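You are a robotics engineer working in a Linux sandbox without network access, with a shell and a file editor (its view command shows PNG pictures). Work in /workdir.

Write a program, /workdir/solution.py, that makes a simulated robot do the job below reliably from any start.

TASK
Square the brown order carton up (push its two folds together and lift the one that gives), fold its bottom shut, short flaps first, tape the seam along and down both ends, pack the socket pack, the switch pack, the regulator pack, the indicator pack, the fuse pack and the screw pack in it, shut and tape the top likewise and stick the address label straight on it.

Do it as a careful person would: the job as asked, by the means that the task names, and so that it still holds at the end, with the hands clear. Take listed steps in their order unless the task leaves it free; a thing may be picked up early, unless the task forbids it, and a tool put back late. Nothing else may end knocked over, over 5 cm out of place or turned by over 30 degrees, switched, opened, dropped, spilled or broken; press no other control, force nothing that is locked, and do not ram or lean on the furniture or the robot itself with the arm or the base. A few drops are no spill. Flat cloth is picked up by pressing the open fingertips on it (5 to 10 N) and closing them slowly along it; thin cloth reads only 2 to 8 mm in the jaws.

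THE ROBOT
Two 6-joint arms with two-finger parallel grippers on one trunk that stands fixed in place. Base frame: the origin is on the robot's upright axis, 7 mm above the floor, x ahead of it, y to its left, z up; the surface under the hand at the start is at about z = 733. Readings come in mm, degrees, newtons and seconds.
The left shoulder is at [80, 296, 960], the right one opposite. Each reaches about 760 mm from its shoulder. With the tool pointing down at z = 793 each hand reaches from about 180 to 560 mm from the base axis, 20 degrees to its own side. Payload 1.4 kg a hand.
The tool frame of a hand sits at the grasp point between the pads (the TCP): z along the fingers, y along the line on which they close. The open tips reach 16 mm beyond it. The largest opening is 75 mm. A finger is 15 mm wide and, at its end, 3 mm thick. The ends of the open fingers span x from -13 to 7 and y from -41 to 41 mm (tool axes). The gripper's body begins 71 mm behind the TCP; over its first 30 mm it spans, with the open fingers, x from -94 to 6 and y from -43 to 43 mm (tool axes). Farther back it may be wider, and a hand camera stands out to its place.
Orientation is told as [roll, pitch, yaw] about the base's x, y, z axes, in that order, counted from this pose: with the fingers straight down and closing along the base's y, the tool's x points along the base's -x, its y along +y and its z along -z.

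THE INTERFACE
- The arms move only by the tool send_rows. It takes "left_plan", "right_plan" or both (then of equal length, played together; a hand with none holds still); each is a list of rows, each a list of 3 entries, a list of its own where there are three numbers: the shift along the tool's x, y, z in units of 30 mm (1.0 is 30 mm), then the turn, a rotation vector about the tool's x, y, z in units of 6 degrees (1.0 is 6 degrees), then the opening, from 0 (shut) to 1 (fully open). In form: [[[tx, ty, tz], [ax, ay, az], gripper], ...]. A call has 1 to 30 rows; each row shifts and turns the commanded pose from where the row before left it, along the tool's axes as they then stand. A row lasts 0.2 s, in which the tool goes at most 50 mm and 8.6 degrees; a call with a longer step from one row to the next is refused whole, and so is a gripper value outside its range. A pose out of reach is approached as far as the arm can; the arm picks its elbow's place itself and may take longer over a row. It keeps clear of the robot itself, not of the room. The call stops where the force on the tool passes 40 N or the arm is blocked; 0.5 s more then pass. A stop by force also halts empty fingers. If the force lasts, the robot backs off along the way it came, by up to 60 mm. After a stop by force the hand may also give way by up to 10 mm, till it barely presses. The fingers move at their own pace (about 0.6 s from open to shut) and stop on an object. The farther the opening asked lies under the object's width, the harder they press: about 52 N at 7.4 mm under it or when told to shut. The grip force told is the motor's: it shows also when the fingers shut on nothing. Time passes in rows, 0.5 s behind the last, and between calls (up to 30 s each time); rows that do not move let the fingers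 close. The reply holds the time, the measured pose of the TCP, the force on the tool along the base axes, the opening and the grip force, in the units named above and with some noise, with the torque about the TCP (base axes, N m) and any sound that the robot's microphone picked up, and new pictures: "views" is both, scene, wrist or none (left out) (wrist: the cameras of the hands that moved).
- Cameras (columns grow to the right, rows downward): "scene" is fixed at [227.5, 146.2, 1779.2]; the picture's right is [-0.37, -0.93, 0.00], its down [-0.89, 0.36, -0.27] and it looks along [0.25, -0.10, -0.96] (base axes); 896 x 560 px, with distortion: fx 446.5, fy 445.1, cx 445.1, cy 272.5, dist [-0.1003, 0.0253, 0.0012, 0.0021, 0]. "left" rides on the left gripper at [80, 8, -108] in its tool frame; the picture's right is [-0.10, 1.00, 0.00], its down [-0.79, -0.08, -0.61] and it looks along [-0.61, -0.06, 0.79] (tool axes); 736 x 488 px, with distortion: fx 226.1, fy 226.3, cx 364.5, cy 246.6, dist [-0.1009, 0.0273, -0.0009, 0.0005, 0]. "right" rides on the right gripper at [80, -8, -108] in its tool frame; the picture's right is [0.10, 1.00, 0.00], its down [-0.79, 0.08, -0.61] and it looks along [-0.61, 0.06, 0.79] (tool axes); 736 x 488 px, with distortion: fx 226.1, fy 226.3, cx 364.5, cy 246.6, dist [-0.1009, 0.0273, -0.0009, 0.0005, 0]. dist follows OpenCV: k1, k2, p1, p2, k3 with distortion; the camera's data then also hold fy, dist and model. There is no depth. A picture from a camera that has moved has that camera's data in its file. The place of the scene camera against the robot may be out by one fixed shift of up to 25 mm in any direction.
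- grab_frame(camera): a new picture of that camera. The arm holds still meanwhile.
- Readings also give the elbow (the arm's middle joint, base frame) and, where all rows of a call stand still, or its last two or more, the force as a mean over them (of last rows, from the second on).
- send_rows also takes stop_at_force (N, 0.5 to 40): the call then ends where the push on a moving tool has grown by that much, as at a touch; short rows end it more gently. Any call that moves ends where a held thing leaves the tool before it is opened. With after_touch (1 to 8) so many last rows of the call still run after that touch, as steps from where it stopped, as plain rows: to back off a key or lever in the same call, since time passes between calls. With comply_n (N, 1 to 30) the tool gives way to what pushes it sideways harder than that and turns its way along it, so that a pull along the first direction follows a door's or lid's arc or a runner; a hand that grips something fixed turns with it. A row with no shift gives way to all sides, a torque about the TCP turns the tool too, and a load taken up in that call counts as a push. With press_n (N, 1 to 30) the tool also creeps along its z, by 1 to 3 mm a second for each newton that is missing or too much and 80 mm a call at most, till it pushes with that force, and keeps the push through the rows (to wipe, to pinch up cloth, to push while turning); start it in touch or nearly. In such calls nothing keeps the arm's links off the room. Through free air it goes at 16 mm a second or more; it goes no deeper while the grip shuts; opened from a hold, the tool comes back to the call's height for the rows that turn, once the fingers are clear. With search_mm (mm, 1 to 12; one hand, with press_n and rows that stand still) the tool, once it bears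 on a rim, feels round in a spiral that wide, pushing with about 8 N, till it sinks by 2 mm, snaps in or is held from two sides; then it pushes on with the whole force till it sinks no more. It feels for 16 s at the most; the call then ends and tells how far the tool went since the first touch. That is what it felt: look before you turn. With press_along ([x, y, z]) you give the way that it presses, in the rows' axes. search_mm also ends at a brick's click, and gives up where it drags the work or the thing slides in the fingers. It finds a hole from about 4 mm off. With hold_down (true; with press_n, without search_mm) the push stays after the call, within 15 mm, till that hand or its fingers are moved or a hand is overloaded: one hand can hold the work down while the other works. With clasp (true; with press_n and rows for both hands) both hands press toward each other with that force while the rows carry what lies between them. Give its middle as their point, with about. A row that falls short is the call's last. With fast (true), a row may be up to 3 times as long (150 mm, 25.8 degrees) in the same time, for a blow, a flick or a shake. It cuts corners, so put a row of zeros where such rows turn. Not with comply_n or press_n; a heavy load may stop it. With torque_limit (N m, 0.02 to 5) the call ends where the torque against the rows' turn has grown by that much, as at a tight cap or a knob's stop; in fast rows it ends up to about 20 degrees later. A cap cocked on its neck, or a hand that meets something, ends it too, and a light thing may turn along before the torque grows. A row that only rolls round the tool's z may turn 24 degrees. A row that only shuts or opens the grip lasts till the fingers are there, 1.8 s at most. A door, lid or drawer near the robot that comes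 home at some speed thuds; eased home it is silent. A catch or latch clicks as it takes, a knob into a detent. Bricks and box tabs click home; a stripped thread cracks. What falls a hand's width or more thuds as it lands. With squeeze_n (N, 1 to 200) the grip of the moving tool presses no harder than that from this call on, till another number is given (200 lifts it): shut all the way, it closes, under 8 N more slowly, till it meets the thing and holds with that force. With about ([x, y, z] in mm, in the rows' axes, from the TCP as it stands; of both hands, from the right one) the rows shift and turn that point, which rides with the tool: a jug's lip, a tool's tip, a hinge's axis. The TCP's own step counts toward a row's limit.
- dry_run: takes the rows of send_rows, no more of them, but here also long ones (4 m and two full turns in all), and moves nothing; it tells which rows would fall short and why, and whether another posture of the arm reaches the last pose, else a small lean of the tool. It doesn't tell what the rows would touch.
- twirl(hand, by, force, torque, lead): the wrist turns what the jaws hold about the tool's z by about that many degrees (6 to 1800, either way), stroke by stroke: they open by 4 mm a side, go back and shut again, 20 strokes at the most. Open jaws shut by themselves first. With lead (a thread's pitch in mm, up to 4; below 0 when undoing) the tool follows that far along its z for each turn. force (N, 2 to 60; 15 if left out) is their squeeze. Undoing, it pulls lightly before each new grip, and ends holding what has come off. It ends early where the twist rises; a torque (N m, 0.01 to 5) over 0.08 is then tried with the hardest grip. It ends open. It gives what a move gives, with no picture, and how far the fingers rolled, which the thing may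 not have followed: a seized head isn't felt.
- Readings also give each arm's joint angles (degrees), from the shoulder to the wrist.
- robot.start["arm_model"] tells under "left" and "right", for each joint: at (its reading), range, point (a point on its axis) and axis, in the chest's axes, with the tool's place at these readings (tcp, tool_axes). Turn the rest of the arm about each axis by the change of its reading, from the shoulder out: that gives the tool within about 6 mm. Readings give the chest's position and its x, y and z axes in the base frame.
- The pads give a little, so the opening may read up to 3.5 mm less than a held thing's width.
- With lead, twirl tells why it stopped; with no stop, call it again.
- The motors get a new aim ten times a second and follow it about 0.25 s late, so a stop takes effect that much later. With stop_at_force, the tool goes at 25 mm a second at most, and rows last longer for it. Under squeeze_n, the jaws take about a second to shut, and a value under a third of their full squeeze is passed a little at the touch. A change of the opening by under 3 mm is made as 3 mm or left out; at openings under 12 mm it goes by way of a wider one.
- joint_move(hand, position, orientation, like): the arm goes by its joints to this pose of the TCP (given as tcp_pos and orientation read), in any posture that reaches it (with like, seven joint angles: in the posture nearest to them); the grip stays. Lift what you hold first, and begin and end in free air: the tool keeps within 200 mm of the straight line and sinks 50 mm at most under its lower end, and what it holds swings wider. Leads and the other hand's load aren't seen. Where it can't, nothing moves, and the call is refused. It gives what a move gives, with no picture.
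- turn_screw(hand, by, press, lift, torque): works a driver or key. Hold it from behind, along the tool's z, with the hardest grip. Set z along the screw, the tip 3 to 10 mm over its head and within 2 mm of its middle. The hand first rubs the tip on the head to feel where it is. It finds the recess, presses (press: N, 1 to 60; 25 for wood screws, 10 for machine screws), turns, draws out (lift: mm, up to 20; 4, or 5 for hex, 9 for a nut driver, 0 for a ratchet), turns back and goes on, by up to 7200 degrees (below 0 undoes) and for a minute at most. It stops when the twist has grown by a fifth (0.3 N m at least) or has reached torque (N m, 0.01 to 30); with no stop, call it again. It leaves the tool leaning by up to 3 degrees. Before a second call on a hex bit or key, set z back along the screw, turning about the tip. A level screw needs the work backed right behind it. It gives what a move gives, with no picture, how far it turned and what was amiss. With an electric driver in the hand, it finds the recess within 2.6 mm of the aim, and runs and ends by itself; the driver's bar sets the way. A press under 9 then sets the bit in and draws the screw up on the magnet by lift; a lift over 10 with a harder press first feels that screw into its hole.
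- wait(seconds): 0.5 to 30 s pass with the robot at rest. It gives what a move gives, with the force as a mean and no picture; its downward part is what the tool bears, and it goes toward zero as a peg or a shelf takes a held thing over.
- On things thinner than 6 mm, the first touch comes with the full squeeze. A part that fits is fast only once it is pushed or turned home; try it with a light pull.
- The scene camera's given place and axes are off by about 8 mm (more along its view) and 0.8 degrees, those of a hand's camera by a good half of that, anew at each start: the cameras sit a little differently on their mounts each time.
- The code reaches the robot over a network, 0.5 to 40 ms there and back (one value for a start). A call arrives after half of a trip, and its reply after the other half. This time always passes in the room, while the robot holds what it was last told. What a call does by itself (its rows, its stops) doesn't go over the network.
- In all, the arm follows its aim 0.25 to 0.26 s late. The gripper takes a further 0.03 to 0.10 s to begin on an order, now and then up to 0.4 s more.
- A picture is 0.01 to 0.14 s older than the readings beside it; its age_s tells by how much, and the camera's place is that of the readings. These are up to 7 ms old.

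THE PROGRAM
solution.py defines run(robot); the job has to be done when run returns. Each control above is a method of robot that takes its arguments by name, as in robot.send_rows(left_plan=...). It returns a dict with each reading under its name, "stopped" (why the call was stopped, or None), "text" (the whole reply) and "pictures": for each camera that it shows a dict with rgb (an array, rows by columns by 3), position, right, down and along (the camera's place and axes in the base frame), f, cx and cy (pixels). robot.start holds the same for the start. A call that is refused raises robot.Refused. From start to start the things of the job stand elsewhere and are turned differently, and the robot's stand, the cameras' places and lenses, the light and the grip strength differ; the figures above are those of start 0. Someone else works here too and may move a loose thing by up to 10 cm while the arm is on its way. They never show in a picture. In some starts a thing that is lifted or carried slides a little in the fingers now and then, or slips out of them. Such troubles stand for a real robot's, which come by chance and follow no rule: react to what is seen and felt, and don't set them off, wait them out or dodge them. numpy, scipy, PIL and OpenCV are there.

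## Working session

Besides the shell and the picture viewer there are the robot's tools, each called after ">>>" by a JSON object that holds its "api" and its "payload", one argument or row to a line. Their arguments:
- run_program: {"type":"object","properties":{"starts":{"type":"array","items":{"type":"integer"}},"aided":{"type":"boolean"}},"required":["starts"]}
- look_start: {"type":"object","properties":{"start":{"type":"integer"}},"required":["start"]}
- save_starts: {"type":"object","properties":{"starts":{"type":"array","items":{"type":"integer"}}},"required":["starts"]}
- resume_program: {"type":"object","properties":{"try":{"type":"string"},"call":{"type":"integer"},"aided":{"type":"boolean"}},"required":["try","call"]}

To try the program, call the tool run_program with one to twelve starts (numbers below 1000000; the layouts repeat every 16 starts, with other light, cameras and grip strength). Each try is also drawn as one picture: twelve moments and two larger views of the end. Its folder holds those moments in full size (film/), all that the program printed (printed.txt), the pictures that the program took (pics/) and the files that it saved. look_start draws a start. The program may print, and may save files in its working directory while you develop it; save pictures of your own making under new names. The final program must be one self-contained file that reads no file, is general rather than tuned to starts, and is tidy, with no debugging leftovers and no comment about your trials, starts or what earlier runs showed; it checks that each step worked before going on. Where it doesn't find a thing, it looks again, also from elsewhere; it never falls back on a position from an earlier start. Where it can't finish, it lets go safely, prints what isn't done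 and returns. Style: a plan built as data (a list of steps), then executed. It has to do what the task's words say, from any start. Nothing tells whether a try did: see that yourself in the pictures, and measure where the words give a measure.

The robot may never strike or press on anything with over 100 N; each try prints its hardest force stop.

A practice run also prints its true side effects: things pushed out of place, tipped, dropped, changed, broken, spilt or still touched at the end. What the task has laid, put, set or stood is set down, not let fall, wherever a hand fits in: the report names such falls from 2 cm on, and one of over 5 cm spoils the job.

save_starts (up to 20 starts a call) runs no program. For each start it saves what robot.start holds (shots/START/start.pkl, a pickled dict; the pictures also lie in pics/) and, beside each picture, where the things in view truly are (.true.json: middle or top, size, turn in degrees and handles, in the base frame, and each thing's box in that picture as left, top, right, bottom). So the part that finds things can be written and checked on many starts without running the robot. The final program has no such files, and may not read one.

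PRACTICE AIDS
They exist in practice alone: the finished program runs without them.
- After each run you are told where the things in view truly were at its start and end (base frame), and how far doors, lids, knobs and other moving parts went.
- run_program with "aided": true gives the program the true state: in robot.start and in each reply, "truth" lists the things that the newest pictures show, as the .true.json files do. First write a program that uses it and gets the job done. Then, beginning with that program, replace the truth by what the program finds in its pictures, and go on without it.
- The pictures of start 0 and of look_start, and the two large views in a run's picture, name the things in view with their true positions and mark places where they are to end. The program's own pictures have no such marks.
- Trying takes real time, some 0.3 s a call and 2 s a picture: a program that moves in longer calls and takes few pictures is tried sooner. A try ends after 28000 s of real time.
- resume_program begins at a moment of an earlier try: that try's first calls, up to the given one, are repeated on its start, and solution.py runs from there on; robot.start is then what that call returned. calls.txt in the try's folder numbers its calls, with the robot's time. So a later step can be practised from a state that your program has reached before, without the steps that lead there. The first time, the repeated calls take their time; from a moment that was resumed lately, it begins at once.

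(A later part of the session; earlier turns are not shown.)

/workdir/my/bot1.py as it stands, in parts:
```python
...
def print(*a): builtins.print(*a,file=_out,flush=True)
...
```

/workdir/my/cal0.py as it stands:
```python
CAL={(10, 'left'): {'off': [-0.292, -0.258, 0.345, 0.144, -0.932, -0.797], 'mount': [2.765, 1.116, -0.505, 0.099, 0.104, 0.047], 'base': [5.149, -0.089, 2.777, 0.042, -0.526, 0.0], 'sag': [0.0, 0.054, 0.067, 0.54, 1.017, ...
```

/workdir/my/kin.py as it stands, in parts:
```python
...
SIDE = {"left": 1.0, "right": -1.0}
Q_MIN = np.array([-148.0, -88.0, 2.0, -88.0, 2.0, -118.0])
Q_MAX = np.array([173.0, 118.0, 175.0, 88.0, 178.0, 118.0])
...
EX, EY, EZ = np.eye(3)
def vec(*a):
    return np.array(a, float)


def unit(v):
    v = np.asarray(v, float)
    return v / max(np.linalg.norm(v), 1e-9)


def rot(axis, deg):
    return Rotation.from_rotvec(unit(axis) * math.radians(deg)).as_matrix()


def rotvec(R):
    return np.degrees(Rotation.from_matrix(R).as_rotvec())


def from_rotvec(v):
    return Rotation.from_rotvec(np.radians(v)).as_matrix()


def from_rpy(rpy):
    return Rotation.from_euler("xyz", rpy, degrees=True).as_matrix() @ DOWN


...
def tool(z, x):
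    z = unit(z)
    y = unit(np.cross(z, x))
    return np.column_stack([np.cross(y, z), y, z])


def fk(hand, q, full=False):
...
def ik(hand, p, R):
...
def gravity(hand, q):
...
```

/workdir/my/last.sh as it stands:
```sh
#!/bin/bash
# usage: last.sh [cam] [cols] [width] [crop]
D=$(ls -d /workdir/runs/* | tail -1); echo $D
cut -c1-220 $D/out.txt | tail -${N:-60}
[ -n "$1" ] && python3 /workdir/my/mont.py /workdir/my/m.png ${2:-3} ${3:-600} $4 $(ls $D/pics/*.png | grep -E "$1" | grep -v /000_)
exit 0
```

View /workdir/start0/pics/000_scene.png

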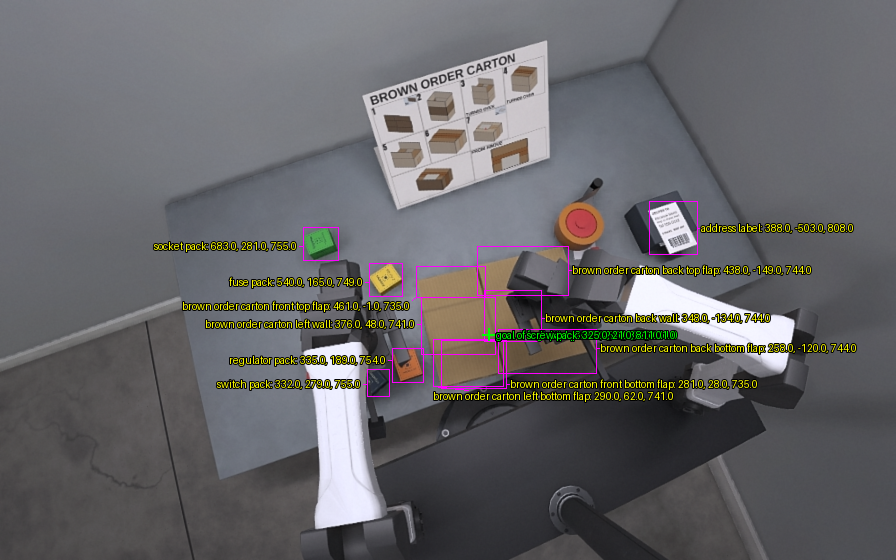

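```bash
cd /workdir; cat runs/008_start10/out.txt | cut -c1-220; ls runs/008_start10 runs/008_start10/pics runs/008_start10/film; cat runs/008_start10/calls.txt | cut -c1-150
```

```text
4 down l [484.2 202.5 751.4] err [ 2.2 -0.2 11.5] [ 0.3 -0.4 -0.1] F [-3.3  1.6  5.4] dq [-0.1  1.5  0.3 -1.4 -0.3  0. ] g 0.0 42.4
4 down r [ 493.4 -214.5  754. ] err [ 4.6 -2.4  9. ] [-0.1 -0.6  0.4] F [-1.7  0.   1.6] dq [ 0.3  0.6  1.1 -1.  -0.2  0.5] g 53.0 0.0
5 push l [489.2 192.  751.6] err [ 6.6  6.2 11.8] [-0.3 -1.2  0.3] F [0.5 2.8 3.3] dq [ 0.8  1.3  0.6 -1.2  0.3  0.6] g 0.0 42.1
5 push r [ 490.4 -194.2  751.4] err [ 2.3 -5.   4.4] [-0.1 -0.4  0.3] F [-1.4 -0.7  0.4] dq [ 0.6  0.4  0.2 -0.3 -0.1  0.7] g 53.0 0.1
   A {'bw': 178, 'lw': 2, 'bbf': 0, 'lbf': 0, 'rbf': 0, 'ltf': 0} [([490.0, 72.0, 736.0], -88.0, 0)]
7 15 l [489.1 192.1 751.6] err [ 6.5  6.3 11.8] [-0.3 -1.1  0.3] F [1.  1.8 4. ] dq [ 0.8  1.2  0.6 -1.2  0.3  0.6] g 0.0 42.5
7 15 r [ 486.  -193.2  771.1] err [-0.6 -9.1 -8.7] [-1.5  1.2 -0.9] F [ 2.4 -1.2 -1.5] dq [ 0.6 -1.4  0.8 -0.9 -1.2 -0.2] g 53.0 0.1
   A {'bw': 178, 'lw': 2, 'bbf': 0, 'lbf': 0, 'rbf': 0, 'ltf': 0, 'ftf': 0} [([489.0, 72.0, 742.0], -89.0, 3)]
8 30 l [489.2 192.1 751.5] err [ 6.6  6.3 11.7] [-0.3 -1.2  0.3] F [1.  2.8 3.6] dq [ 0.8  1.2  0.6 -1.2  0.3  0.6] g 0.0 41.7
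8 30 r [ 483.9 -189.5  804.7] err [ -1.  -20.3 -11.1] [-3.3  1.5 -0.5] F [ 3.2 -3.  -0.8] dq [ 1.3 -1.4  0.6 -1.1 -2.6  1.1] g 53.0 0.1
   A {'bw': 178, 'lw': 2, 'bbf': 0, 'lbf': 0, 'rbf': 0, 'ltf': 0, 'ftf': 0} [([489.0, 73.0, 751.0], -89.0, 8)]
9 45 l [489.2 192.1 751.5] err [ 6.6  6.3 11.7] [-0.2 -1.2  0.3] F [0.4 2.6 4.4] dq [ 0.8  1.2  0.6 -1.2  0.3  0.6] g 0.0 42.4
9 45 r [ 479.5 -183.5  833. ] err [ -3.5 -38.1 -13.6] [-7.1  2.5 -1.6] F [ 1.7 -7.1 -0.6] dq [ 2.2 -1.3  0.5 -3.1 -5.5  1.6] g 53.0 0.1
   A {'bw': 178, 'lw': 2, 'bbf': 0, 'lbf': 0, 'rbf': 0, 'ltf': 0, 'ftf': 0} [([488.0, 75.0, 759.0], -89.0, 12)]
11 60 l [489.3 192.3 751.5] err [ 6.7  6.5 11.7] [-0.2 -1.2  0.3] F [-0.1  5.   3.9] dq [ 0.9  1.2  0.6 -1.2  0.3  0.6] g 0.0 41.9
11 60 r [ 475.  -177.3  854.1] err [ -5.7 -62.9 -16. ] [-12.2   3.1  -3.2] F [  2.7 -10.6   1.9] dq [ 3.3 -0.8 -0.1 -5.1 -9.5  2.5] g 53.0 0.3
   A {'bw': 178, 'lw': 2, 'bbf': 0, 'lbf': 0, 'rbf': 0, 'ltf': 0, 'ftf': 0} [([488.0, 77.0, 765.0], -90.0, 15)]
12 75 l [491.  198.8 751.5] err [ 8.4 13.  11.7] [ 0.1 -1.1  1.3] F [-0.1  7.4  7.6] dq [ 1.6  1.3  0.6 -1.2 -0.1  0.4] g 0.0 42.0
12 75 r [ 466.9 -165.   865.9] err [-11.5 -86.7 -18.9] [-17.6   5.   -4.3] F [ -0.8 -14.1   2.5] dq [  4.2  -0.5  -0.2  -9.1 -12.6   3.5] g 53.0 0.4
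   A {'bw': 178, 'lw': 2, 'bbf': 0, 'lbf': 0, 'rbf': 0, 'ltf': 0, 'ftf': 0} [([488.0, 85.0, 768.0], -91.0, 17)]
14 90 l [497.  213.7 751.2] err [14.4 28.  11.3] [ 2.1 -2.1  2.9] F [-1.  10.4  8.9] dq [ 2.9  1.8  0.7 -0.9 -2.   0.7] g 0.0 41.8
14 90 r [ 462.7 -145.6  872.3] err [ -13.3 -106.1  -17. ] [-21.6   5.3  -5.7] F [ -3.1 -18.    5.5] dq [  4.8   0.5  -0.8 -12.3 -14.5   3.9] g 53.0 0.9
   A {'bw': 178, 'lw': 2, 'bbf': 0, 'lbf': 0, 'rbf': 0, 'ltf': 0, 'ftf': 0} [([491.0, 101.0, 770.0], -93.0, 18)]
  !true reach right [474.9 -22.2 887.6] [ 33.7  31.9  93.7  30.2 104.1 118.7] -0.6532536623197842
  !true reach right [474.4 -13.5 886.7] [ 34.9  32.5  93.4  29.3 105.1 119.5] -1.5451488863728713
15 100 l [500.8 221.4 751.1] err [18.2 35.7 11.2] [ 3.6 -2.9  3.5] F [-1.2 12.6  9.4] dq [ 3.5  2.1  0.8 -0.7 -3.3  0.9] g 0.0 41.5
15 100 r [ 455.7 -135.3  871.8] err [ -18.7 -121.8  -15. ] [-24.8   6.7  -6.2] F [ -3.1 -20.4   6.8] dq [  5.4   1.5  -1.4 -15.8 -15.5   4.4] g 53.2 1.3
   A {'bw': 177, 'lw': 3, 'bbf': 0, 'lbf': 0, 'rbf': 0, 'ltf': 0, 'ftf': 0} [([493.0, 109.0, 769.0], -94.0, 17)]
  !true reach right [474.7 -23.1 888. ] [ 33.8  31.3  95.1  28.6 104.6 118.5] -0.5116088374166452
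17 off l [500.8 221.2 751.3] err [18.2 35.4 11.5] [ 3.6 -2.8  3.6] F [-2.  10.3 10.8] dq [ 3.4  2.1  0.8 -0.7 -3.3  0.9] g 0.0 42.4
17 off r [ 480.9 -166.2  904.6] err [ 1.2  1.3 -2.4] [-0.5  0.6 -0.5] F [ 1.4 -0.1 -0.1] dq [-0.2 -0.8  0.8 -0.8 -0.7 -0.4] g 53.0 0.0
   A {'bw': 159, 'lw': 21, 'lbf': 0, 'rbf': 0, 'fbf': 1, 'ltf': 0, 'ftf': 0} [([495.0, 101.0, 736.0], -92.0, 0)]
   A {'bw': 159, 'lw': 21, 'lbf': 0, 'rbf': 0, 'fbf': 1, 'ltf': 0, 'ftf': 0} [([495.0, 101.0, 736.0], -92.0, 0)]
   A {'bw': 159, 'lw': 21, 'lbf': 0, 'rbf': 0, 'fbf': 1, 'ltf': 0, 'ftf': 0} [([495.0, 101.0, 736.0], -92.0, 0)]
   A {'bw': 159, 'lw': 21, 'lbf': 0, 'rbf': 0, 'fbf': 1, 'ltf': 0, 'ftf': 0} [([495.0, 101.0, 736.0], -92.0, 0)]
runs/008_start10:
calls.txt
film
film.png
log.pkl
out.txt
pics
printed.txt
solution.py

runs/008_start10/film:
00_0s.png
01_3s.png
02_8s.png
03_9s.png
04_13s.png
05_16s.png
06_18s.png
07_22s.png
08_28s.png
09_33s.png
10_39s.png
11_39s.png

runs/008_start10/pics:
000_left.json
000_left.png
000_right.json
000_right.png
000_scene.json
000_scene.png
002_scene.json
002_scene.png
007_scene.json
007_scene.png
011_scene.json
011_scene.png
014_scene.json
014_scene.png
017_scene.json
017_scene.png
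019_scene.json
019_scene.png
1 2.6 s send_rows
2 2.6 s grab_frame
3 5.9 s send_rows
4 7.6 s send_rows
5 9.2 s send_rows
6 9.2 s grab_frame
7 10.5 s send_rows
8 11.8 s send_rows
9 13.2 s send_rows
10 13.2 s grab_frame
11 14.5 s send_rows
12 15.8 s send_rows
13 15.8 s grab_frame
14 17.2 s send_rows
15 18.3 s send_rows
16 18.3 s grab_frame
17 22.0 s send_rows
18 22.0 s grab_frame
19 27.6 s send_rows
20 33.1 s send_rows
21 38.6 s send_rows
```

View /workdir/runs/008_start10/film.png

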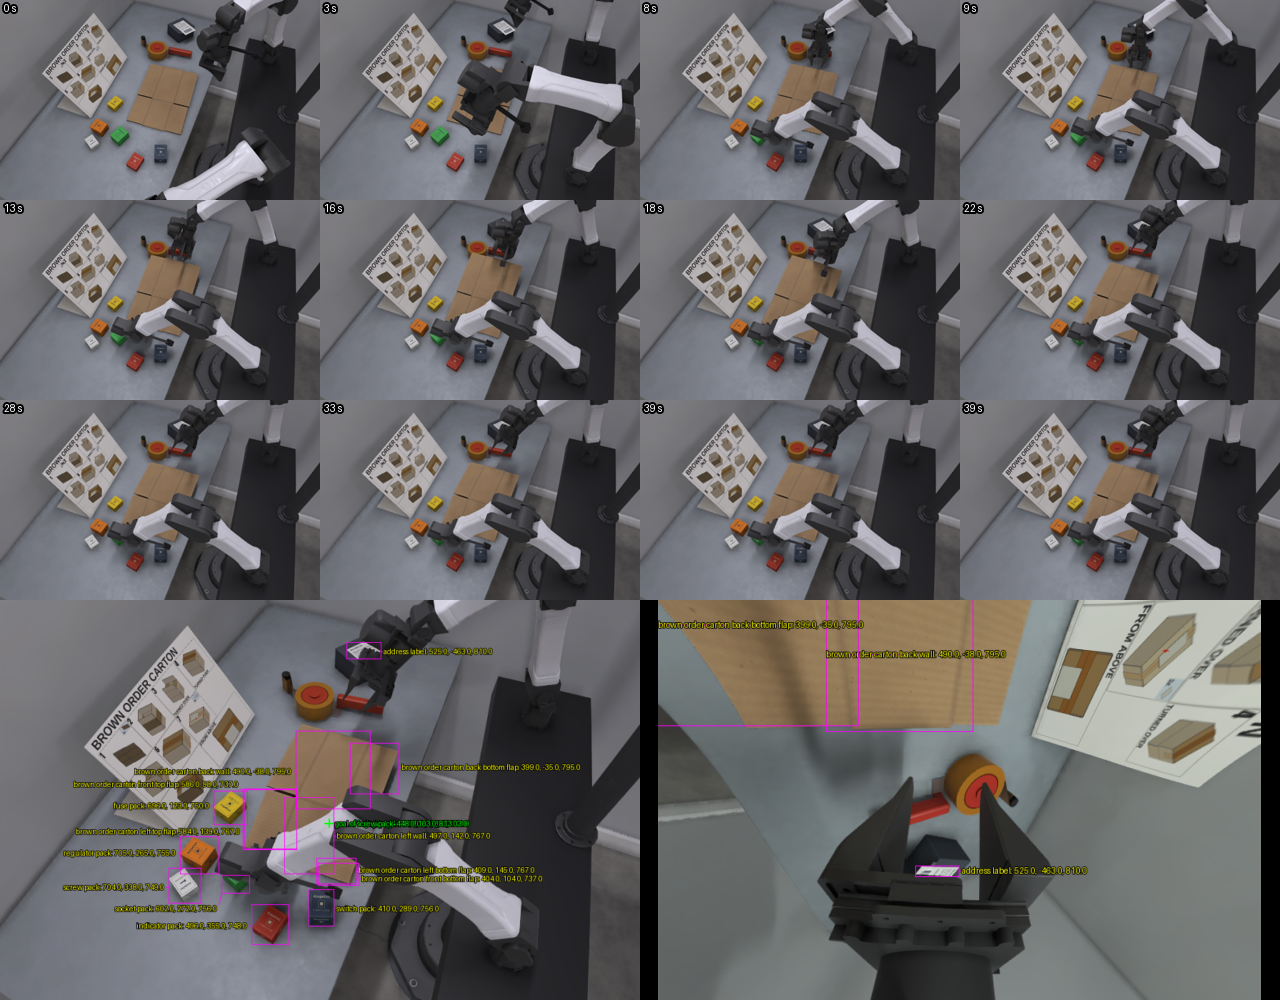

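```bash
cd /workdir/my; cat > an9.py <<'E'
import pickle,sys
from kin import *
np.set_printoptions(precision=2,suppress=True,linewidth=200)
for st in (10,2,5):
    L=pickle.load(open(f'../runs/004_start{st}/log.pkl','rb'))
    for h in('left','right'):
        D=[];prev=None
        for e in L:
            r=e['r']
            if h+'_joint angles' not in r: continue
            qm=np.delete(r[h+'_joint angles'],2); qc=ik(h,*e['cmd'][h])[0]
            q=ik(h,np.array(r[h+'_tcp_pos']),from_rpy(r[h+'_orientation']))[0]
            if prev is not None and abs(qc-prev).max()>1: D.append((qc-prev,qc-q,gravity(h,q),q-qm))
            prev=qc
        mv,er,g,d=[np.array(x) for x in zip(*D)]
        print(st,h,len(D),'ik-q',abs(d).max(0))
        for j in range(6):
            m=abs(mv[:,j])>4; s=np.sign(mv[m,j])
            A=np.c_[s,s*abs(g[m,j]),g[m,j],np.ones(m.sum())]
            c=np.linalg.lstsq(A,er[m,j],rcond=1e-4)[0]; c1=np.linalg.lstsq(A[:,[0,2]],er[m,j],rcond=1e-4)[0]
            print('   j',j+1,m.sum(),c,'res',round((er[m,j]-A@c).std(),2),c1,round((er[m,j]-A[:,[0,2]]@c1).std(),2))
E
python3 an9.py; cat cam.py; cat mont.py
```

```text
10 left 25 ik-q [0.07 0.11 0.11 0.18 0.09 0.07]
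   j 1 24 [0.27 0.   0.   0.03] res 0.23 [0.27 0.  ] 0.23
   j 2 22 [ 0.76 -0.02  0.05 -0.21] res 0.32 [0.66 0.01] 0.32
   j 3 24 [-0.31  0.21  0.07 -0.64] res 0.49 [ 0.78 -0.05] 0.5
   j 4 24 [ 0.66 -0.27 -0.13  0.16] res 0.32 [0.62 0.18] 0.33
   j 5 23 [ 0.43  0.74 -0.37 -0.01] res 0.15 [ 0.51 -0.67] 0.16
   j 6 24 [ 0.49  0.   -0.    0.09] res 0.25 [ 0.52 -0.  ] 0.25
10 right 27 ik-q [0.07 0.1  0.09 0.16 0.09 0.13]
   j 1 24 [ 0.31  0.    0.   -0.02] res 0.16 [0.32 0.  ] 0.16
   j 2 16 [ 0.04  0.08  0.02 -0.36] res 0.14 [ 0.69 -0.01] 0.18
   j 3 20 [ 0.56 -0.03  0.1  -0.28] res 0.31 [0.41 0.05] 0.31
   j 4 24 [ 0.47 -0.16 -0.04 -0.22] res 0.32 [ 0.36 -0.36] 0.34
   j 5 26 [ 0.28  0.56 -0.38  0.09] res 0.17 [ 0.43 -0.29] 0.18
   j 6 25 [0.41 0.   0.   0.01] res 0.24 [0.41 0.  ] 0.24
2 left 25 ik-q [0.1  0.09 0.11 0.11 0.11 0.1 ]
   j 1 21 [0.27 0.   0.   0.04] res 0.14 [0.27 0.  ] 0.14
   j 2 23 [ 0.08  0.1  -0.03  0.06] res 0.19 [0.54 0.01] 0.22
   j 3 23 [ 1.22 -0.12  0.13 -0.75] res 0.18 [ 0.61 -0.02] 0.2
   j 4 23 [ 0.58 -0.13 -0.29  0.02] res 0.21 [ 0.54 -0.27] 0.21
   j 5 23 [ 0.3   0.56 -0.43  0.  ] res 0.13 [ 0.37 -0.71] 0.14
   j 6 25 [ 0.35  0.   -0.    0.01] res 0.18 [ 0.35 -0.  ] 0.18
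2 right 27 ik-q [0.08 0.09 0.19 0.12 0.09 0.12]
   j 1 24 [0.3  0.   0.   0.01] res 0.1 [0.29 0.  ] 0.1
   j 2 20 [ 0.23  0.05  0.01 -0.2 ] res 0.14 [ 0.65 -0.01] 0.16
   j 3 21 [-2.13  0.48  0.16 -0.69] res 0.26 [0.52 0.04] 0.29
   j 4 20 [ 0.22  0.2  -0.03 -0.34] res 0.32 [ 0.2  -0.63] 0.37
   j 5 25 [ 0.26  0.63 -0.14  0.02] res 0.16 [ 0.39 -0.32] 0.18
   j 6 26 [ 0.45 -0.   -0.   -0.11] res 0.21 [0.45 0.  ] 0.21
5 left 25 ik-q [0.08 0.14 0.11 0.11 0.09 0.13]
   j 1 21 [0.21 0.   0.   0.06] res 0.17 [0.22 0.  ] 0.17
   j 2 22 [ 0.52  0.01  0.02 -0.12] res 0.14 [ 0.58 -0.  ] 0.15
   j 3 21 [ 0.83 -0.06 -0.05  0.14] res 0.19 [ 0.55 -0.02] 0.19
   j 4 22 [ 0.49  0.02 -0.07  0.03] res 0.17 [ 0.51 -0.03] 0.17
   j 5 22 [ 0.49  0.15 -0.4   0.03] res 0.17 [ 0.52 -0.36] 0.17
   j 6 25 [ 0.28  0.   -0.    0.07] res 0.17 [ 0.28 -0.  ] 0.17
5 right 27 ik-q [0.08 0.13 0.21 0.21 0.07 0.11]
   j 1 23 [ 0.47  0.    0.   -0.23] res 0.86 [0.44 0.  ] 0.86
   j 2 21 [ 0.17  0.06 -0.03  0.2 ] res 0.26 [0.57 0.  ] 0.27
   j 3 24 [ 1.13 -0.12  0.04 -0.06] res 0.39 [0.49 0.03] 0.4
   j 4 21 [ 0.1  -0.24 -0.6  -0.3 ] res 1.5 [-0.08 -0.95] 1.5
   j 5 24 [ 1.1  -0.99 -0.86  0.43] res 1.72 [1.1  1.09] 1.73
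   j 6 27 [ 0.36 -0.   -0.    0.1 ] res 0.54 [0.36 0.  ] 0.54
import numpy as np, cv2, json, pickle
def camK(p):
    return np.array([[p['f'],0,p['cx']],[0,p.get('fy',p['f']),p['cy']],[0,0,1.]]), np.array(p.get('dist',[0]*5),float)
def camR(p): return np.array([p['right'],p['down'],p['along']],float)
def project(p,P):
    P=np.asarray(P,float); X=(P-np.array(p['position']))@camR(p).T
    z=np.maximum(X[...,2],1e-3); x=X[...,0]/z; y=X[...,1]/z
    k1,k2,p1,p2,k3=p['dist']; r2=x*x+y*y; s=1+k1*r2+k2*r2*r2+k3*r2**3
    xd=x*s+2*p1*x*y+p2*(r2+2*x*x); yd=y*s+p1*(r2+2*y*y)+2*p2*x*y
    return np.stack([p['f']*xd+p['cx'],p['fy']*yd+p['cy']],-1)
def ortho(p,z,x0=100,x1=1000,y0=-750,y1=750,res=2):
    xs=np.arange(x1,x0,-res); ys=np.arange(y1,y0,-res)
    X,Y=np.meshgrid(xs,ys,indexing='ij')
    uv=project(p,np.stack([X,Y,np.full_like(X,z,dtype=float)],-1)).astype(np.float32)
    return cv2.remap(p['rgb'],uv[...,0],uv[...,1],cv2.INTER_LINEAR)
def truth(i):
    T={}
    for c in ['scene','right','left']:
        for t in json.load(open(f'/workdir/shots/{i}/pics/000_{c}.true.json'))['things']: T[t['name']]=t
    return T
def start(i): return pickle.load(open(f'/workdir/shots/{i}/start.pkl','rb'))
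def plane(p,O,U,V,u0,u1,v0,v1,k=3,grid=20):
    us=np.arange(u0,u1,1/k); vs=np.arange(v1,v0,-1/k)
    A,B=np.meshgrid(us,vs)
    uv=project(p,O+A[...,None]*U+B[...,None]*V).astype(np.float32)
    im=cv2.remap(p['rgb'],uv[...,0],uv[...,1],cv2.INTER_CUBIC); im=(255*(im/255)**.75).astype(np.uint8); g=im.copy()
    for u in range(-(-u0//grid)*grid,u1,grid):
        cv2.line(g,(int((u-u0)*k),0),(int((u-u0)*k),5000),(0,255,255),1); cv2.putText(im,str(u),(int((u-u0)*k)+1,10),0,.35,(0,0,255))
    for v in range(-(-v0//grid)*grid,v1,grid):
        cv2.line(g,(0,int((v1-v)*k)),(5000,int((v1-v)*k)),(0,255,255),1); cv2.putText(im,str(v),(0,int((v1-v)*k)-1),0,.35,(0,0,255))
    return cv2.addWeighted(im,.8,g,.2,0)
def stack(rows,f='/workdir/my/m.png'):
    from PIL import Image
    def hs(r):
        h=max(i.shape[0] for i in r); return np.hstack([np.pad(i,((0,h-i.shape[0]),(0,2),(0,0))) for i in r])
    R=[hs(r) for r in rows]; w=max(r.shape[1] for r in R)
    Image.fromarray(np.vstack([np.pad(r,((0,2),(0,w-r.shape[1]),(0,0))) for r in R])).save(f)
import sys,glob
from PIL import Image, ImageDraw
import os
# usage: mont.py out cols width [crop=l,t,r,b] files...
out,cols,w=sys.argv[1],int(sys.argv[2]),int(sys.argv[3]); fs=sys.argv[4:]
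crop=None
if fs[0].startswith('crop='): crop=tuple(int(x) for x in fs[0][5:].split(',')); fs=fs[1:]
ims=[Image.open(f).convert('RGB') for f in fs]
if crop: ims=[i.crop(crop) for i in ims]
h=max(int(w*i.height/i.width) for i in ims)
W=Image.new('RGB',(cols*w,((len(ims)+cols-1)//cols)*h))
for k,(i,f) in enumerate(zip(ims,fs)):
    i=i.resize((w,int(w*i.height/i.width)),Image.LANCZOS); ImageDraw.Draw(i).text((3,3),f.replace('runs/','').replace('pics/',''),fill=(255,255,0))
    W.paste(i,((k%cols)*w,(k//cols)*h))
W.save(out)
```

```bash
cd /workdir/my; mkdir -p old; cp bot0.py bot1.py mk.py e?.py old/; cat > core.py <<'E'
HANDS = ("left", "right")
TIP = vec(0, 0, 15)
STIFFNESS = np.radians([80, 80, 80, 10, 10, 10])
FRICTION = vec(.28, .62, .56, .5, .45, .4)
FLEX = vec(.04, .04, .04, .1, .1, .1)
NOTHING = np.zeros(3)


def joint_torques(hand, q, force, at):
    p, R, (sh, el, j4, w) = fk(hand, q, True)
    s = SIDE[hand]
    a = math.radians(-s * q[0])
    n = vec(-math.sin(a), math.cos(a), 0)
    origins = np.array([sh - 20 * vec(n[1], -n[0], 0), sh, el, j4, w, w])
    axes = np.array([-s * EZ, n, n, n, s * np.cross(unit(w - j4), n), -s * R[:, 2]])
    return (np.cross(p + R @ at - origins, force) * axes).sum(1) / 1000


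class Way:
    def __init__(self, point, R, at=NOTHING, grip=None, force=NOTHING):
        self.R, self.at, self.grip, self.force = R, np.array(at, float), grip, np.array(force, float)
        self.point = np.array(point, float)
        self.p = self.point - R @ self.at

    def but(self, shift=NOTHING, **changes):
        return Way(**{**dict(point=self.point + shift, R=self.R, at=self.at, grip=self.grip, force=self.force), **changes})

    def toward(self, other, t):
        start = self.p + self.R @ other.at
        R = from_rotvec(rotvec(other.R @ self.R.T) * t) @ self.R
        return Way(start + (other.point - start) * t, R, other.at, other.grip, self.force + (other.force - self.force) * t)


def angle(R, S):
    return float(np.linalg.norm(rotvec(R @ S.T)))


class Arm:
    def __init__(self, hand, reading):
        self.hand = hand
        self.offset, self.sag, self.base, self.mount = np.zeros((4, 6))
        self.load = (0.0, NOTHING)
        self.lead = np.zeros(6)
        self.sent = None
        self.read(reading)
        self.grip = min(1.0, self.width / 75)
        self.rest()

    def read(self, reading):
        self.told = np.array(reading[self.hand + "_tcp_pos"], float), from_rpy(reading[self.hand + "_orientation"])
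        self.q = ik(self.hand, *self.told)[0]
        self.width = reading[self.hand + "_grip_width"]
        self.sent = self.sent or self.told
        self.lag = ik(self.hand, *self.sent)[0] - self.q
        self.p, self.R = self.place(self.q - FLEX * self.lag)

    def rest(self):
        self.p, self.R = self.place(self.q - FLEX * self.lag)
        self.goal = Way(self.p, self.R)
        self.q_goal = self.q.copy()

    def place(self, q):
        p, R = fk(self.hand, q + self.offset + self.sag * gravity(self.hand, q))
        foot, B = vec(60, 300 * SIDE[self.hand], 900), from_rotvec(self.base[3:])
        return foot + self.base[:3] + B @ (p - foot), B @ R

    def joints(self, way):
        foot, B = vec(60, 300 * SIDE[self.hand], 900), from_rotvec(self.base[3:])
        q, margin = ik(self.hand, foot + B.T @ (way.p - foot - self.base[:3]), B.T @ way.R)
        q = q - self.offset
        return q - self.sag * gravity(self.hand, q)

    def strain(self, q, way):
        torque = joint_torques(self.hand, q, way.force, way.at) + joint_torques(self.hand, q, EZ * self.load[0], self.load[1])
        return torque / STIFFNESS * (1 + FLEX)

    def point(self, at=TIP):
        return self.p + self.R @ at

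    def rows(self, ways):
        rows = []
        for way in ways:
            q = self.joints(way)
            step = q - self.q_goal
            self.lead = np.clip(self.lead + 3 * step, -FRICTION, FRICTION)
            self.q_goal, self.goal = q, way
            self.grip = self.grip if way.grip is None else way.grip
            aim = q + self.strain(q, way) + self.lead
            safe = np.clip(aim, Q_MIN + vec(0, 0, 14, 0, 0, 0), Q_MAX)
            if abs(safe - aim).max() > .5: print("  !limit", self.hand, way.point, aim)
            p, R = fk(self.hand, safe)
            p0, R0 = self.sent
            rows.append([(R0.T @ (p - p0) / 30).tolist(), (rotvec(R0.T @ R) / 6).tolist(), float(self.grip)])
            self.sent = p, R
        return rows

    def steps(self, a, b, speed, turn):
        strain = self.strain(self.joints(b), b) - self.strain(self.joints(a), a)
        far = max(np.linalg.norm(b.p - a.p), np.linalg.norm(b.point - a.p - a.R @ b.at))
        return max(1, math.ceil(max(far / speed, angle(a.R, b.R) / turn) + abs(strain * vec(3, 3, 3, 1, 1, 1)).max() / 3))

    def swing(self, a, b, speed, turn):
        qa, qb = self.joints(a), self.joints(b)
        n = max(1, int(abs(qb - qa).max() / 12))
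        while True:
            ways = [Way(*self.place(qa + (qb - qa) * i / n), grip=b.grip) for i in range(n)] + [b]
            if all(np.linalg.norm(u.p - v.p) <= speed and angle(u.R, v.R) <= turn for u, v in zip(ways, ways[1:])):
                return ways[1:]
            n += 1 + n // 8


class Rig:
    def __init__(self, robot):
        self.robot = robot
        self.reply = robot.start
        self.arm = {hand: Arm(hand, robot.start) for hand in HANDS}

    def take(self, reply):
        self.reply = reply
        for arm in self.arm.values():
            arm.read(reply)

    def play(self, paths, **options):
        n = max(map(len, paths.values()))
        for i in range(0, n, 30):
            plans = {hand + "_plan": self.arm[hand].rows((path + path[-1:] * n)[i:min(n, i + 30)]) for hand, path in paths.items()}
            self.take(self.robot.send_rows(**plans, **options))
            if self.reply["stopped"]:
                print("  STOPPED", self.reply["stopped"])
                for hand in paths:
                    self.arm[hand].sent = self.arm[hand].told
                    self.arm[hand].read(self.reply)
                    self.arm[hand].rest()
                return False
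        return True

    def move(self, speed=30, turn=6, options={}, **routes):
        routes = {hand: [self.arm[hand].goal] + (route if isinstance(route, list) else [route]) for hand, route in routes.items()}
        paths = {hand: [] for hand in routes}
        for i in range(1, max(map(len, routes.values()))):
            legs = {hand: (route[min(i - 1, len(route) - 1)], route[min(i, len(route) - 1)]) for hand, route in routes.items()}
            n = max(self.arm[hand].steps(a, b, speed, turn) for hand, (a, b) in legs.items())
            for hand, (a, b) in legs.items():
                paths[hand] += [a.toward(b, (k + 1) / n) for k in range(n)]
        return self.play(paths, **options)

    def swing(self, speed=36, turn=6.5, **targets):
        return self.play({hand: self.arm[hand].swing(self.arm[hand].goal, way, speed, turn) for hand, way in targets.items()})

    def jaws(self, rows=4, options={}, **grips):
        return self.play({hand: [self.arm[hand].goal.but(grip=grip)] * rows for hand, grip in grips.items()}, **options)
E
cat > dev.py <<'E'
import builtins, pickle, base64, cv2, time
np.set_printoptions(precision=1,suppress=True,linewidth=200)
_out=open('out.txt','w')
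def print(*a): builtins.print(*a,file=_out,flush=True)
class Spy:
    def __init__(s,robot): s.robot=robot; s.n=0; s.log=[]; s.start=robot.start; s.Refused=robot.Refused; s.rig=None; s.T={}; s.last=robot.start
    def __getattr__(s,name):
        def call(**kw):
            r=getattr(s.robot,name)(**kw); s.n+=1; s.last=r
            extra=[l for l in r['text'].split('\n') if l and not l.startswith(('time','left_','right_','chest','truth','pictures')) and 'joints allow' not in l and len(l)<400]
            if extra and name!='grab_frame': print('  >>',s.n,extra)
            for t in r.get('truth') or []: s.T[t['name']]=t
            s.log.append(dict(n=s.n,r={k:v for k,v in r.items() if k!='text'},arms=s.rig and {h:{k:(dict(v.__dict__) if k=='goal' else v) for k,v in a.__dict__.items()} for h,a in s.rig.arm.items()}))
            return r
        return call
class Dev(Rig):
    def setcal(s,st):
        if STATE: return
        for h,a in s.arm.items():
            c=CAL[st,h]; a.offset,a.sag,a.base,a.mount=[np.array(c[k]) for k in('off','sag','base','mount')]; a.rest()
    def show(s,tag,hs=HANDS):
        for h in ([hs] if isinstance(hs,str) else hs):
            a=s.arm[h]; g=a.goal
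            print(s.robot.n,tag,h[0],a.point(g.at),'err',a.point(g.at)-g.point,rotvec(a.R@g.R.T),'F',np.array(s.reply[h+'_contact_force']),'q',a.q.round().astype(int),'g',a.width)
    def pic(s,c='scene'): return s.robot.grab_frame(camera=c)['pictures'][c]
    def truth(s,*keys):
        for t in s.robot.last.get('truth',[]):
            if any(k in t['name'] for k in keys): print('   T',t['name'].replace('brown order carton','c'),*[f'{k} {t[k]}' for k in('centre','yaw','tilt','now','handles') if k in t and (k!='handles' or 'gun' in t['name'])])
    def angles(s):
        T=s.robot.last.get('truth',[])
        print('   A',s.robot.n,' '.join(''.join(w[0] for w in t['name'].split()[3:])+'=%d'%round(t['now']) for t in sorted(T,key=lambda t:t['name'][::-1]) if 'now' in t),[(t['centre'],t['yaw'],t['tilt']) for t in T if t['name']=='brown order carton'])
    def jway(s,h,q,**k): return Way(*s.arm[h].place(np.array(q,float)),**k)
STATE=None
def run(robot):
    spy=Spy(robot)
    if STATE:
        st=pickle.loads(base64.b64decode(STATE)); spy.n=st['n']
        if 'left_tcp_pos' not in spy.start: spy.start=st['reading']
    for t in robot.start.get('truth') or []: spy.T[t['name']]=t
    b=spy.rig=Dev(spy)
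    if STATE:
        for h,a in b.arm.items():
            g=a.goal; a.__dict__.update(st['arms'][h]); g.__dict__.update(a.goal); a.goal=g
    try: main(b)
    finally: pickle.dump(spy.log,open('log.pkl','wb'))
E
cat > mk.py <<'E'
import sys,pickle,base64,glob
s=''.join(open('/workdir/my/'+f).read()+'\n' for f in ['kin.py','cal0.py','core.py','dev.py',sys.argv[1]])
if len(sys.argv)>2:
    L=pickle.load(open(glob.glob(f'/workdir/runs/{sys.argv[2]}*/log.pkl')[0],'rb')); n=int(sys.argv[3]); e=[e for e in L if e['n']==n][0]
    rd=[x['r'] for x in L if x['n']<=n and 'left_tcp_pos' in x['r']][-1]
    s+='STATE=%r\n'%base64.b64encode(pickle.dumps(dict(n=n,arms=e['arms'],reading={k:v for k,v in rd.items() if k not in('pictures','truth')})))
open('/workdir/solution.py','w').write(s)
E
cat > e5.py <<'E'
def main(b):
    b.setcal(10)
    b.swing(left=b.jway('left',[0,0,90,60,90,0]),right=b.jway('right',[0,10,90,60,90,0]))
    O=vec(489,69,734); C=rot(EZ,-88); X,Y,Z=C.T
    W=lambda *a:O+C@vec(*a)
    RL=tool(C@vec(.6,.15,-.8),-Y); RR=tool(C@vec(0,.25,-1),-X); E=(6,0,10)
    L=lambda x,z,f=0:Way(W(x,0,z),RL,TIP,0,f*X-EZ*(1+.2*f)*(z<1))
    Rr=lambda x,z,f=0:Way(W(x,0,z),RR,E,.5,-f*unit(W(x,0,z)-W(-110,0,0)))
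    b.swing(left=L(-125,100),right=Rr(275,80))
    b.move(20,left=L(-125,0),right=Rr(275,9)); b.show('down')
    b.move(5,left=L(-113,0,4),right=Rr(260,9,4)); b.show('push'); b.pic(); b.angles()
    b.move(5,right=Rr(257,55,4)); b.show('lift'); b.angles()
    for f in (8,12,16,20,24,28):
        b.move(5,left=L(-113,0,f),right=Rr(257,55,f)); b.show(f); b.angles()
        if b.robot.T['brown order carton left wall']['now']>10: break
    b.pic()
    b.move(5,left=L(-113,0,4),right=Rr(250,62,4)); b.show(f); b.angles()
E
python3 mk.py e5.py; cd /tmp; python3 -c "
import sys; sys.path.insert(0,'/workdir')
from solution import *
import builtins
for h in HANDS:
    q=vec(20,30,80,30,70,40); F=vec(1,2,3)
    def P(q): p,R=fk(h,q); return p+R@TIP
    builtins.print(joint_torques(h,q,F,TIP)*1000,[round((P(q+np.eye(6)[j]*.01)-P(q))@F/math.radians(.01),1) for j in range(6)])
"
```

```text
[-1195.1 -1523.4 -1185.9  -426.6   167.9    14.3] [np.float64(-1195.1), np.float64(-1523.4), np.float64(-1185.8), np.float64(-426.6), np.float64(168.0), np.float64(14.3)]
[  667.6 -1523.7 -1499.   -702.2  -358.2   152.9] [np.float64(667.5), np.float64(-1523.8), np.float64(-1499.0), np.float64(-702.2), np.float64(-358.2), np.float64(152.9)]
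```

>>> {"api": "run_program", "payload": {
  "starts": [10],
  "aided": true
}}

```text
start 10: the program ran to its end; ended at 19 s after 13 calls; force stops 0; side effects: do carton is still touched; do carton right is still touched; picture: runs/009_start10/film.png
truly, at the start (base frame, mm): brown order carton middle [489.0, 69.0, 736.0], turned -88.0 degrees; socket pack middle [602.0, 272.0, 756.0], turned 158.0 degrees; brown order carton inside top [442.0, 67.0, 813.0], turned -88.0 degrees; switch pack middle [410.0, 289.0, 756.0], turned -162.0 degrees; regulator pack middle [705.0, 265.0, 755.0], turned -99.0 degrees; indicator pack middle [496.0, 355.0, 748.0], turned 168.0 degrees; fuse pack middle [696.0, 123.0, 750.0], turned -18.0 degrees; screw pack middle [704.0, 338.0, 749.0], turned 59.0 degrees; address label middle [525.0, -463.0, 810.0], turned -125.0 degrees; brown order carton back bottom flap middle [404.0, -84.0, 745.0], turned to 0.0 degrees (shut 90.0, open 0.0); brown order carton front bottom flap middle [397.0, 65.0, 736.0], turned to 0.0 degrees (shut 90.0, open 0.0); brown order carton right bottom flap middle [409.0, -119.0, 739.0], turned to -0.0 degrees (shut 90.0, open 0.0); brown order carton left bottom flap middle [400.0, 101.0, 743.0], turned to 0.0 degrees (shut 90.0, open 0.0); brown order carton back wall middle [495.0, -81.0, 745.0], turned to 178.0 degrees (shut 90.0, open 0.0); brown order carton left wall middle [487.0, 104.0, 743.0], turned to 2.0 degrees (shut 90.0, open 0.0); brown order carton back top flap middle [586.0, -77.0, 745.0], turned to 0.0 degrees (shut 90.0, open 0.0)
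truly, at the end (base frame, mm): brown order carton middle [488.0, 73.0, 742.0], turned -89.0 degrees; socket pack middle [602.0, 272.0, 756.0], turned 158.0 degrees; brown order carton inside top [441.0, 76.0, 819.0], turned -89.0 degrees; switch pack middle [410.0, 289.0, 756.0], turned -162.0 degrees; regulator pack middle [705.0, 265.0, 755.0], turned -99.0 degrees; indicator pack middle [496.0, 355.0, 748.0], turned 168.0 degrees; fuse pack middle [696.0, 123.0, 750.0], turned -18.0 degrees; screw pack middle [704.0, 338.0, 749.0], turned 59.0 degrees; address label middle [525.0, -463.0, 810.0], turned -125.0 degrees; brown order carton left wall middle [487.0, 111.0, 759.0], turned to 11.5 degrees (shut 90.0, open 0.0); brown order carton back wall middle [491.0, -72.0, 784.0], turned to 168.5 degrees (shut 90.0, open 0.0); brown order carton left bottom flap middle [400.0, 109.0, 759.0], turned to -0.0 degrees (shut 90.0, open 0.0); brown order carton left top flap middle [575.0, 113.0, 759.0], turned to -0.0 degrees (shut 90.0, open 0.0); brown order carton back bottom flap middle [400.0, -74.0, 784.0], turned to -0.0 degrees (shut 90.0, open 0.0); brown order carton front bottom flap middle [397.0, 71.0, 743.0], turned to 0.0 degrees (shut 90.0, open 0.0); brown order carton back top flap middle [583.0, -70.0, 783.0], turned to -0.0 degrees (shut 90.0, open 0.0)
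truly, parts that move: brown order carton back bottom flap turns from 90 (shut) to 0 (open) degrees: 0 at the start, 0 to 0 on the way, -0 at the end; brown order carton front bottom flap turns from 90 (shut) to 0 (open) degrees: 0 at the start, 0 to 0 on the way, 0 at the end; brown order carton right bottom flap turns from 90 (shut) to 0 (open) degrees: -0 at the start, -0 to -0 on the way, -0 at the end; brown order carton left bottom flap turns from 90 (shut) to 0 (open) degrees: 0 at the start, 0 to 0 on the way, -0 at the end; brown order carton back wall turns from 90 (shut) to 0 (open) degrees: 178 at the start, 168.5 to 178 on the way, 168.5 at the end; brown order carton left wall turns from 90 (shut) to 0 (open) degrees: 2 at the start, 2 to 11.5 on the way, 11.5 at the end; brown order carton back top flap turns from 90 (shut) to 0 (open) degrees: 0 at the start, 0 to 0 on the way, -0 at the end; brown order carton left top flap turns from 90 (shut) to 0 (open) degrees: 0 at the start, 0 to 0 on the way, -0 at the end
```

```bash
/workdir/my/last.sh
```

```text
/workdir/runs/009_start10
3 down l [483.1 195.5 739.4] err [-1.6  1.6  5.4] [-0.4  0.5  0.4] F [-1.7  1.4  6.3] q [-1 52 92 24 54  9] g 0.0
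3 down r [ 498.1 -205.7  745.6] err [-0.5  0.1  2.6] [-0.2  0.2  0.1] F [-1.7 -1.6  4.1] q [ 6 45 99 27 91 91] g 38.1
4 push l [483.2 185.7 739.4] err [-1.8  3.8  5.4] [-0.3  0.5  0.5] F [-1.9  4.8  2.8] q [ 1 52 93 22 54 11] g 0.0
4 push r [ 496.2 -184.2  745.5] err [-1.8  6.6  2.5] [1.2 0.3 0.8] F [-1.5 -3.9  5.5] q [ 9 45 98 27 89 93] g 38.1
   A 5 bw=178 lw=2 bbf=0 lbf=0 rbf=0 ltf=0 [([489.0, 76.0, 736.0], -88.0, 0)]
6 lift l [483.3 185.7 739.5] err [-1.7  3.8  5.5] [-0.3  0.5  0.5] F [-1.   6.3  5.6] q [ 1 52 93 22 54 11] g 0.0
6 lift r [ 493.4 -182.   783.2] err [-4.6  5.9 -5.8] [0.3 1.  0.9] F [-0.2 -2.4 -2.3] q [ 9 40 96 34 90 93] g 38.1
   A 6 bw=178 lw=2 bbf=0 lbf=0 rbf=0 fbf=0 ltf=0 [([488.0, 76.0, 747.0], -88.0, 6)]
7 8 l [483.5 185.5 739.1] err [-1.6  3.6  5.1] [-0.1  0.5  0.5] F [-1.5  9.3  6.7] q [ 1 52 93 22 54 11] g 0.0
7 8 r [ 493.  -182.1  783.9] err [-5.   5.7 -5.1] [0.2 1.3 1.1] F [-1.2 -6.9 -0.7] q [ 9 40 96 35 90 93] g 38.1
   A 7 bw=178 lw=2 bbf=0 lbf=0 rbf=0 fbf=0 ltf=0 [([488.0, 76.0, 748.0], -88.0, 6)]
8 12 l [483.4 185.1 739. ] err [-1.7  3.2  5. ] [0.  0.5 0.6] F [ 0.9 12.9  5.3] q [ 1 52 93 22 54 11] g 0.0
8 12 r [ 492.5 -182.5  784.1] err [-5.4  5.3 -4.9] [0.1 1.3 1.1] F [  0.2 -11.8   0.6] q [ 9 40 96 35 89 93] g 38.1
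   A 8 bw=178 lw=2 bbf=0 lbf=0 rbf=0 fbf=0 ltf=0 [([488.0, 76.0, 748.0], -88.0, 6)]
9 16 l [483.5 184.9 738.3] err [-1.5  2.9  4.3] [0.1 0.5 0.6] F [ 0.1 18.4 10. ] q [ 1 52 93 22 54 11] g 0.0
9 16 r [ 492.3 -183.   784. ] err [-5.6  4.8 -5. ] [-0.2  1.4  1.1] F [ -0.5 -16.    0.3] q [ 9 40 96 35 89 93] g 38.1
   A 9 bw=178 lw=2 bbf=0 lbf=0 rbf=0 fbf=0 ltf=0 [([488.0, 76.0, 748.0], -88.0, 6)]
10 20 l [483.3 184.3 738.1] err [-1.7  2.3  4.1] [0.1 0.4 0.5] F [-2.3 22.2  7.6] q [ 1 52 93 22 54 11] g 0.0
10 20 r [ 491.8 -183.3  783.6] err [-6.2  4.5 -5.4] [-0.3  1.5  1.2] F [  1.2 -18.6   0.4] q [ 9 40 96 35 89 93] g 38.1
   A 10 bw=178 lw=2 bbf=0 lbf=0 rbf=0 fbf=0 ltf=0 [([488.0, 76.0, 748.0], -88.0, 6)]
11 24 l [483.6 183.5 738. ] err [-1.4  1.6  4. ] [0.2 0.4 0.5] F [-1.4 22.2  6.4] q [ 1 52 93 22 53 11] g 0.0
11 24 r [ 491.3 -183.4  784.2] err [-6.7  4.5 -4.8] [-0.5  1.5  1.3] F [  1.4 -20.3   1.8] q [10 40 96 35 89 93] g 38.1
   A 11 bw=169 lw=11 bbf=0 lbf=0 rbf=0 fbf=0 ltf=0 [([488.0, 75.0, 741.0], -88.0, 3)]
13 24 l [484.5 183.2 739.2] err [-0.6  1.3  5.2] [-0.4  0.3  0.6] F [-1.4  5.8  5.2] q [ 1 52 93 22 54 11] g 0.0
13 24 r [ 490.8 -182.7  789.4] err [-6.9 -1.8 -6.6] [-0.2  1.6  0.5] F [ 0.2 -4.8 -0.5] q [ 9 39 96 36 91 94] g 38.1
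   A 13 bw=168 lw=12 bbf=0 lbf=0 rbf=0 fbf=0 ltf=0 [([488.0, 73.0, 742.0], -89.0, 3)]
```

```bash
cd /workdir/my; cat > e6.py <<'E'
def main(b):
    O=vec(489,69,734); C=rot(EZ,-88); X,Y,Z=C.T
    W=lambda *a:O+C@vec(*a)
    RL=tool(C@vec(.6,.15,-.8),-Y); RR=tool(C@vec(0,.25,-1),-X); E=(6,0,10)
    L=lambda x,z,f=0:Way(W(x,0,z),RL,TIP,0,f*X-EZ*(1+.2*f)*(z<1))
    Rr=lambda x,z,f=0:Way(W(x,0,z),RR,E,.5,-f*unit(W(x,0,z)-W(-110,0,0)))
    for f in (4,8,12,16):
        b.move(5,left=L(-113,0,f),right=Rr(250,62,f)); b.angles(); b.jaws(10,left=0); b.angles()
    for a in (30,45,60,75,90,100):
        c,s=math.cos(math.radians(a)),math.sin(math.radians(a)); f=min(10,4/s)
        b.move(8,left=L(-113,0,f),right=Rr(108+150*c,6+150*s,f)); b.show(a); b.angles()
    b.pic()
    b.move(8,left=L(-113,0,0),right=Rr(170,150,0)); b.show('off'); b.angles();b.jaws(20,left=0); b.pic(); b.angles()
E
python3 mk.py e6.py 009 13
```

```text
(no output)
```

>>> {"api": "resume_program", "payload": {
  "try": "009_start10",
  "call": 13,
  "aided": true
}}

```text
start 10: the program ran to its end; ended at 50 s after 18 calls; force stops 0; side effects: do carton right is still touched; do carton left is still touched; picture: runs/010_start10/film.png
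truly, at the start (base frame, mm): brown order carton middle [489.0, 69.0, 736.0], turned -88.0 degrees; socket pack middle [602.0, 272.0, 756.0], turned 158.0 degrees; brown order carton inside top [442.0, 67.0, 813.0], turned -88.0 degrees; switch pack middle [410.0, 289.0, 756.0], turned -162.0 degrees; regulator pack middle [705.0, 265.0, 755.0], turned -99.0 degrees; indicator pack middle [496.0, 355.0, 748.0], turned 168.0 degrees; fuse pack middle [696.0, 123.0, 750.0], turned -18.0 degrees; screw pack middle [704.0, 338.0, 749.0], turned 59.0 degrees; address label middle [525.0, -463.0, 810.0], turned -125.0 degrees; brown order carton back bottom flap middle [404.0, -84.0, 745.0], turned to 0.0 degrees (shut 90.0, open 0.0); brown order carton front bottom flap middle [397.0, 65.0, 736.0], turned to 0.0 degrees (shut 90.0, open 0.0); brown order carton right bottom flap middle [409.0, -119.0, 739.0], turned to -0.0 degrees (shut 90.0, open 0.0); brown order carton left bottom flap middle [400.0, 101.0, 743.0], turned to 0.0 degrees (shut 90.0, open 0.0); brown order carton back wall middle [495.0, -81.0, 745.0], turned to 178.0 degrees (shut 90.0, open 0.0); brown order carton left wall middle [487.0, 104.0, 743.0], turned to 2.0 degrees (shut 90.0, open 0.0); brown order carton back top flap middle [586.0, -77.0, 745.0], turned to 0.0 degrees (shut 90.0, open 0.0)
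truly, at the end (base frame, mm): brown order carton middle [498.0, 70.0, 737.0], turned -93.0 degrees; socket pack middle [602.0, 272.0, 756.0], turned 158.0 degrees; brown order carton inside top [451.0, 72.0, 814.0], turned -93.0 degrees; switch pack middle [410.0, 289.0, 756.0], turned -162.0 degrees; regulator pack middle [705.0, 265.0, 755.0], turned -99.0 degrees; indicator pack middle [496.0, 355.0, 748.0], turned 168.0 degrees; fuse pack middle [696.0, 123.0, 750.0], turned -18.0 degrees; screw pack middle [704.0, 338.0, 749.0], turned 59.0 degrees; address label middle [525.0, -463.0, 810.0], turned -125.0 degrees; brown order carton left wall middle [502.0, 152.0, 808.0], turned to 66.3 degrees (shut 90.0, open 0.0); brown order carton left bottom flap middle [415.0, 156.0, 809.0], turned to -0.0 degrees (shut 90.0, open 0.0); brown order carton back wall middle [496.0, 10.0, 878.0], turned to 113.7 degrees (shut 90.0, open 0.0); brown order carton right bottom flap middle [405.0, -67.0, 807.0], turned to -0.0 degrees (shut 90.0, open 0.0); brown order carton right top flap middle [579.0, -75.0, 806.0], turned to -0.0 degrees (shut 90.0, open 0.0); brown order carton left top flap middle [589.0, 148.0, 807.0], turned to -0.0 degrees (shut 90.0, open 0.0); brown order carton front bottom flap middle [406.0, 74.0, 738.0], turned to 0.0 degrees (shut 90.0, open 0.0)
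truly, parts that move: brown order carton back bottom flap turns from 90 (shut) to 0 (open) degrees: 0 at the start, 0 to 0 on the way, -0 at the end; brown order carton front bottom flap turns from 90 (shut) to 0 (open) degrees: 0 at the start, 0 to 0 on the way, 0 at the end; brown order carton right bottom flap turns from 90 (shut) to 0 (open) degrees: -0 at the start, -0 to -0 on the way, -0 at the end; brown order carton left bottom flap turns from 90 (shut) to 0 (open) degrees: 0 at the start, 0 to 0 on the way, -0 at the end; brown order carton back wall turns from 90 (shut) to 0 (open) degrees: 178 at the start, 76.8 to 178 on the way, 113.7 at the end; brown order carton left wall turns from 90 (shut) to 0 (open) degrees: 2 at the start, 2 to 103.2 on the way, 66.3 at the end; brown order carton back top flap turns from 90 (shut) to 0 (open) degrees: 0 at the start, 0 to 0 on the way, 0 at the end; brown order carton left top flap turns from 90 (shut) to 0 (open) degrees: 0 at the start, 0 to 0 on the way, -0 at the end
```

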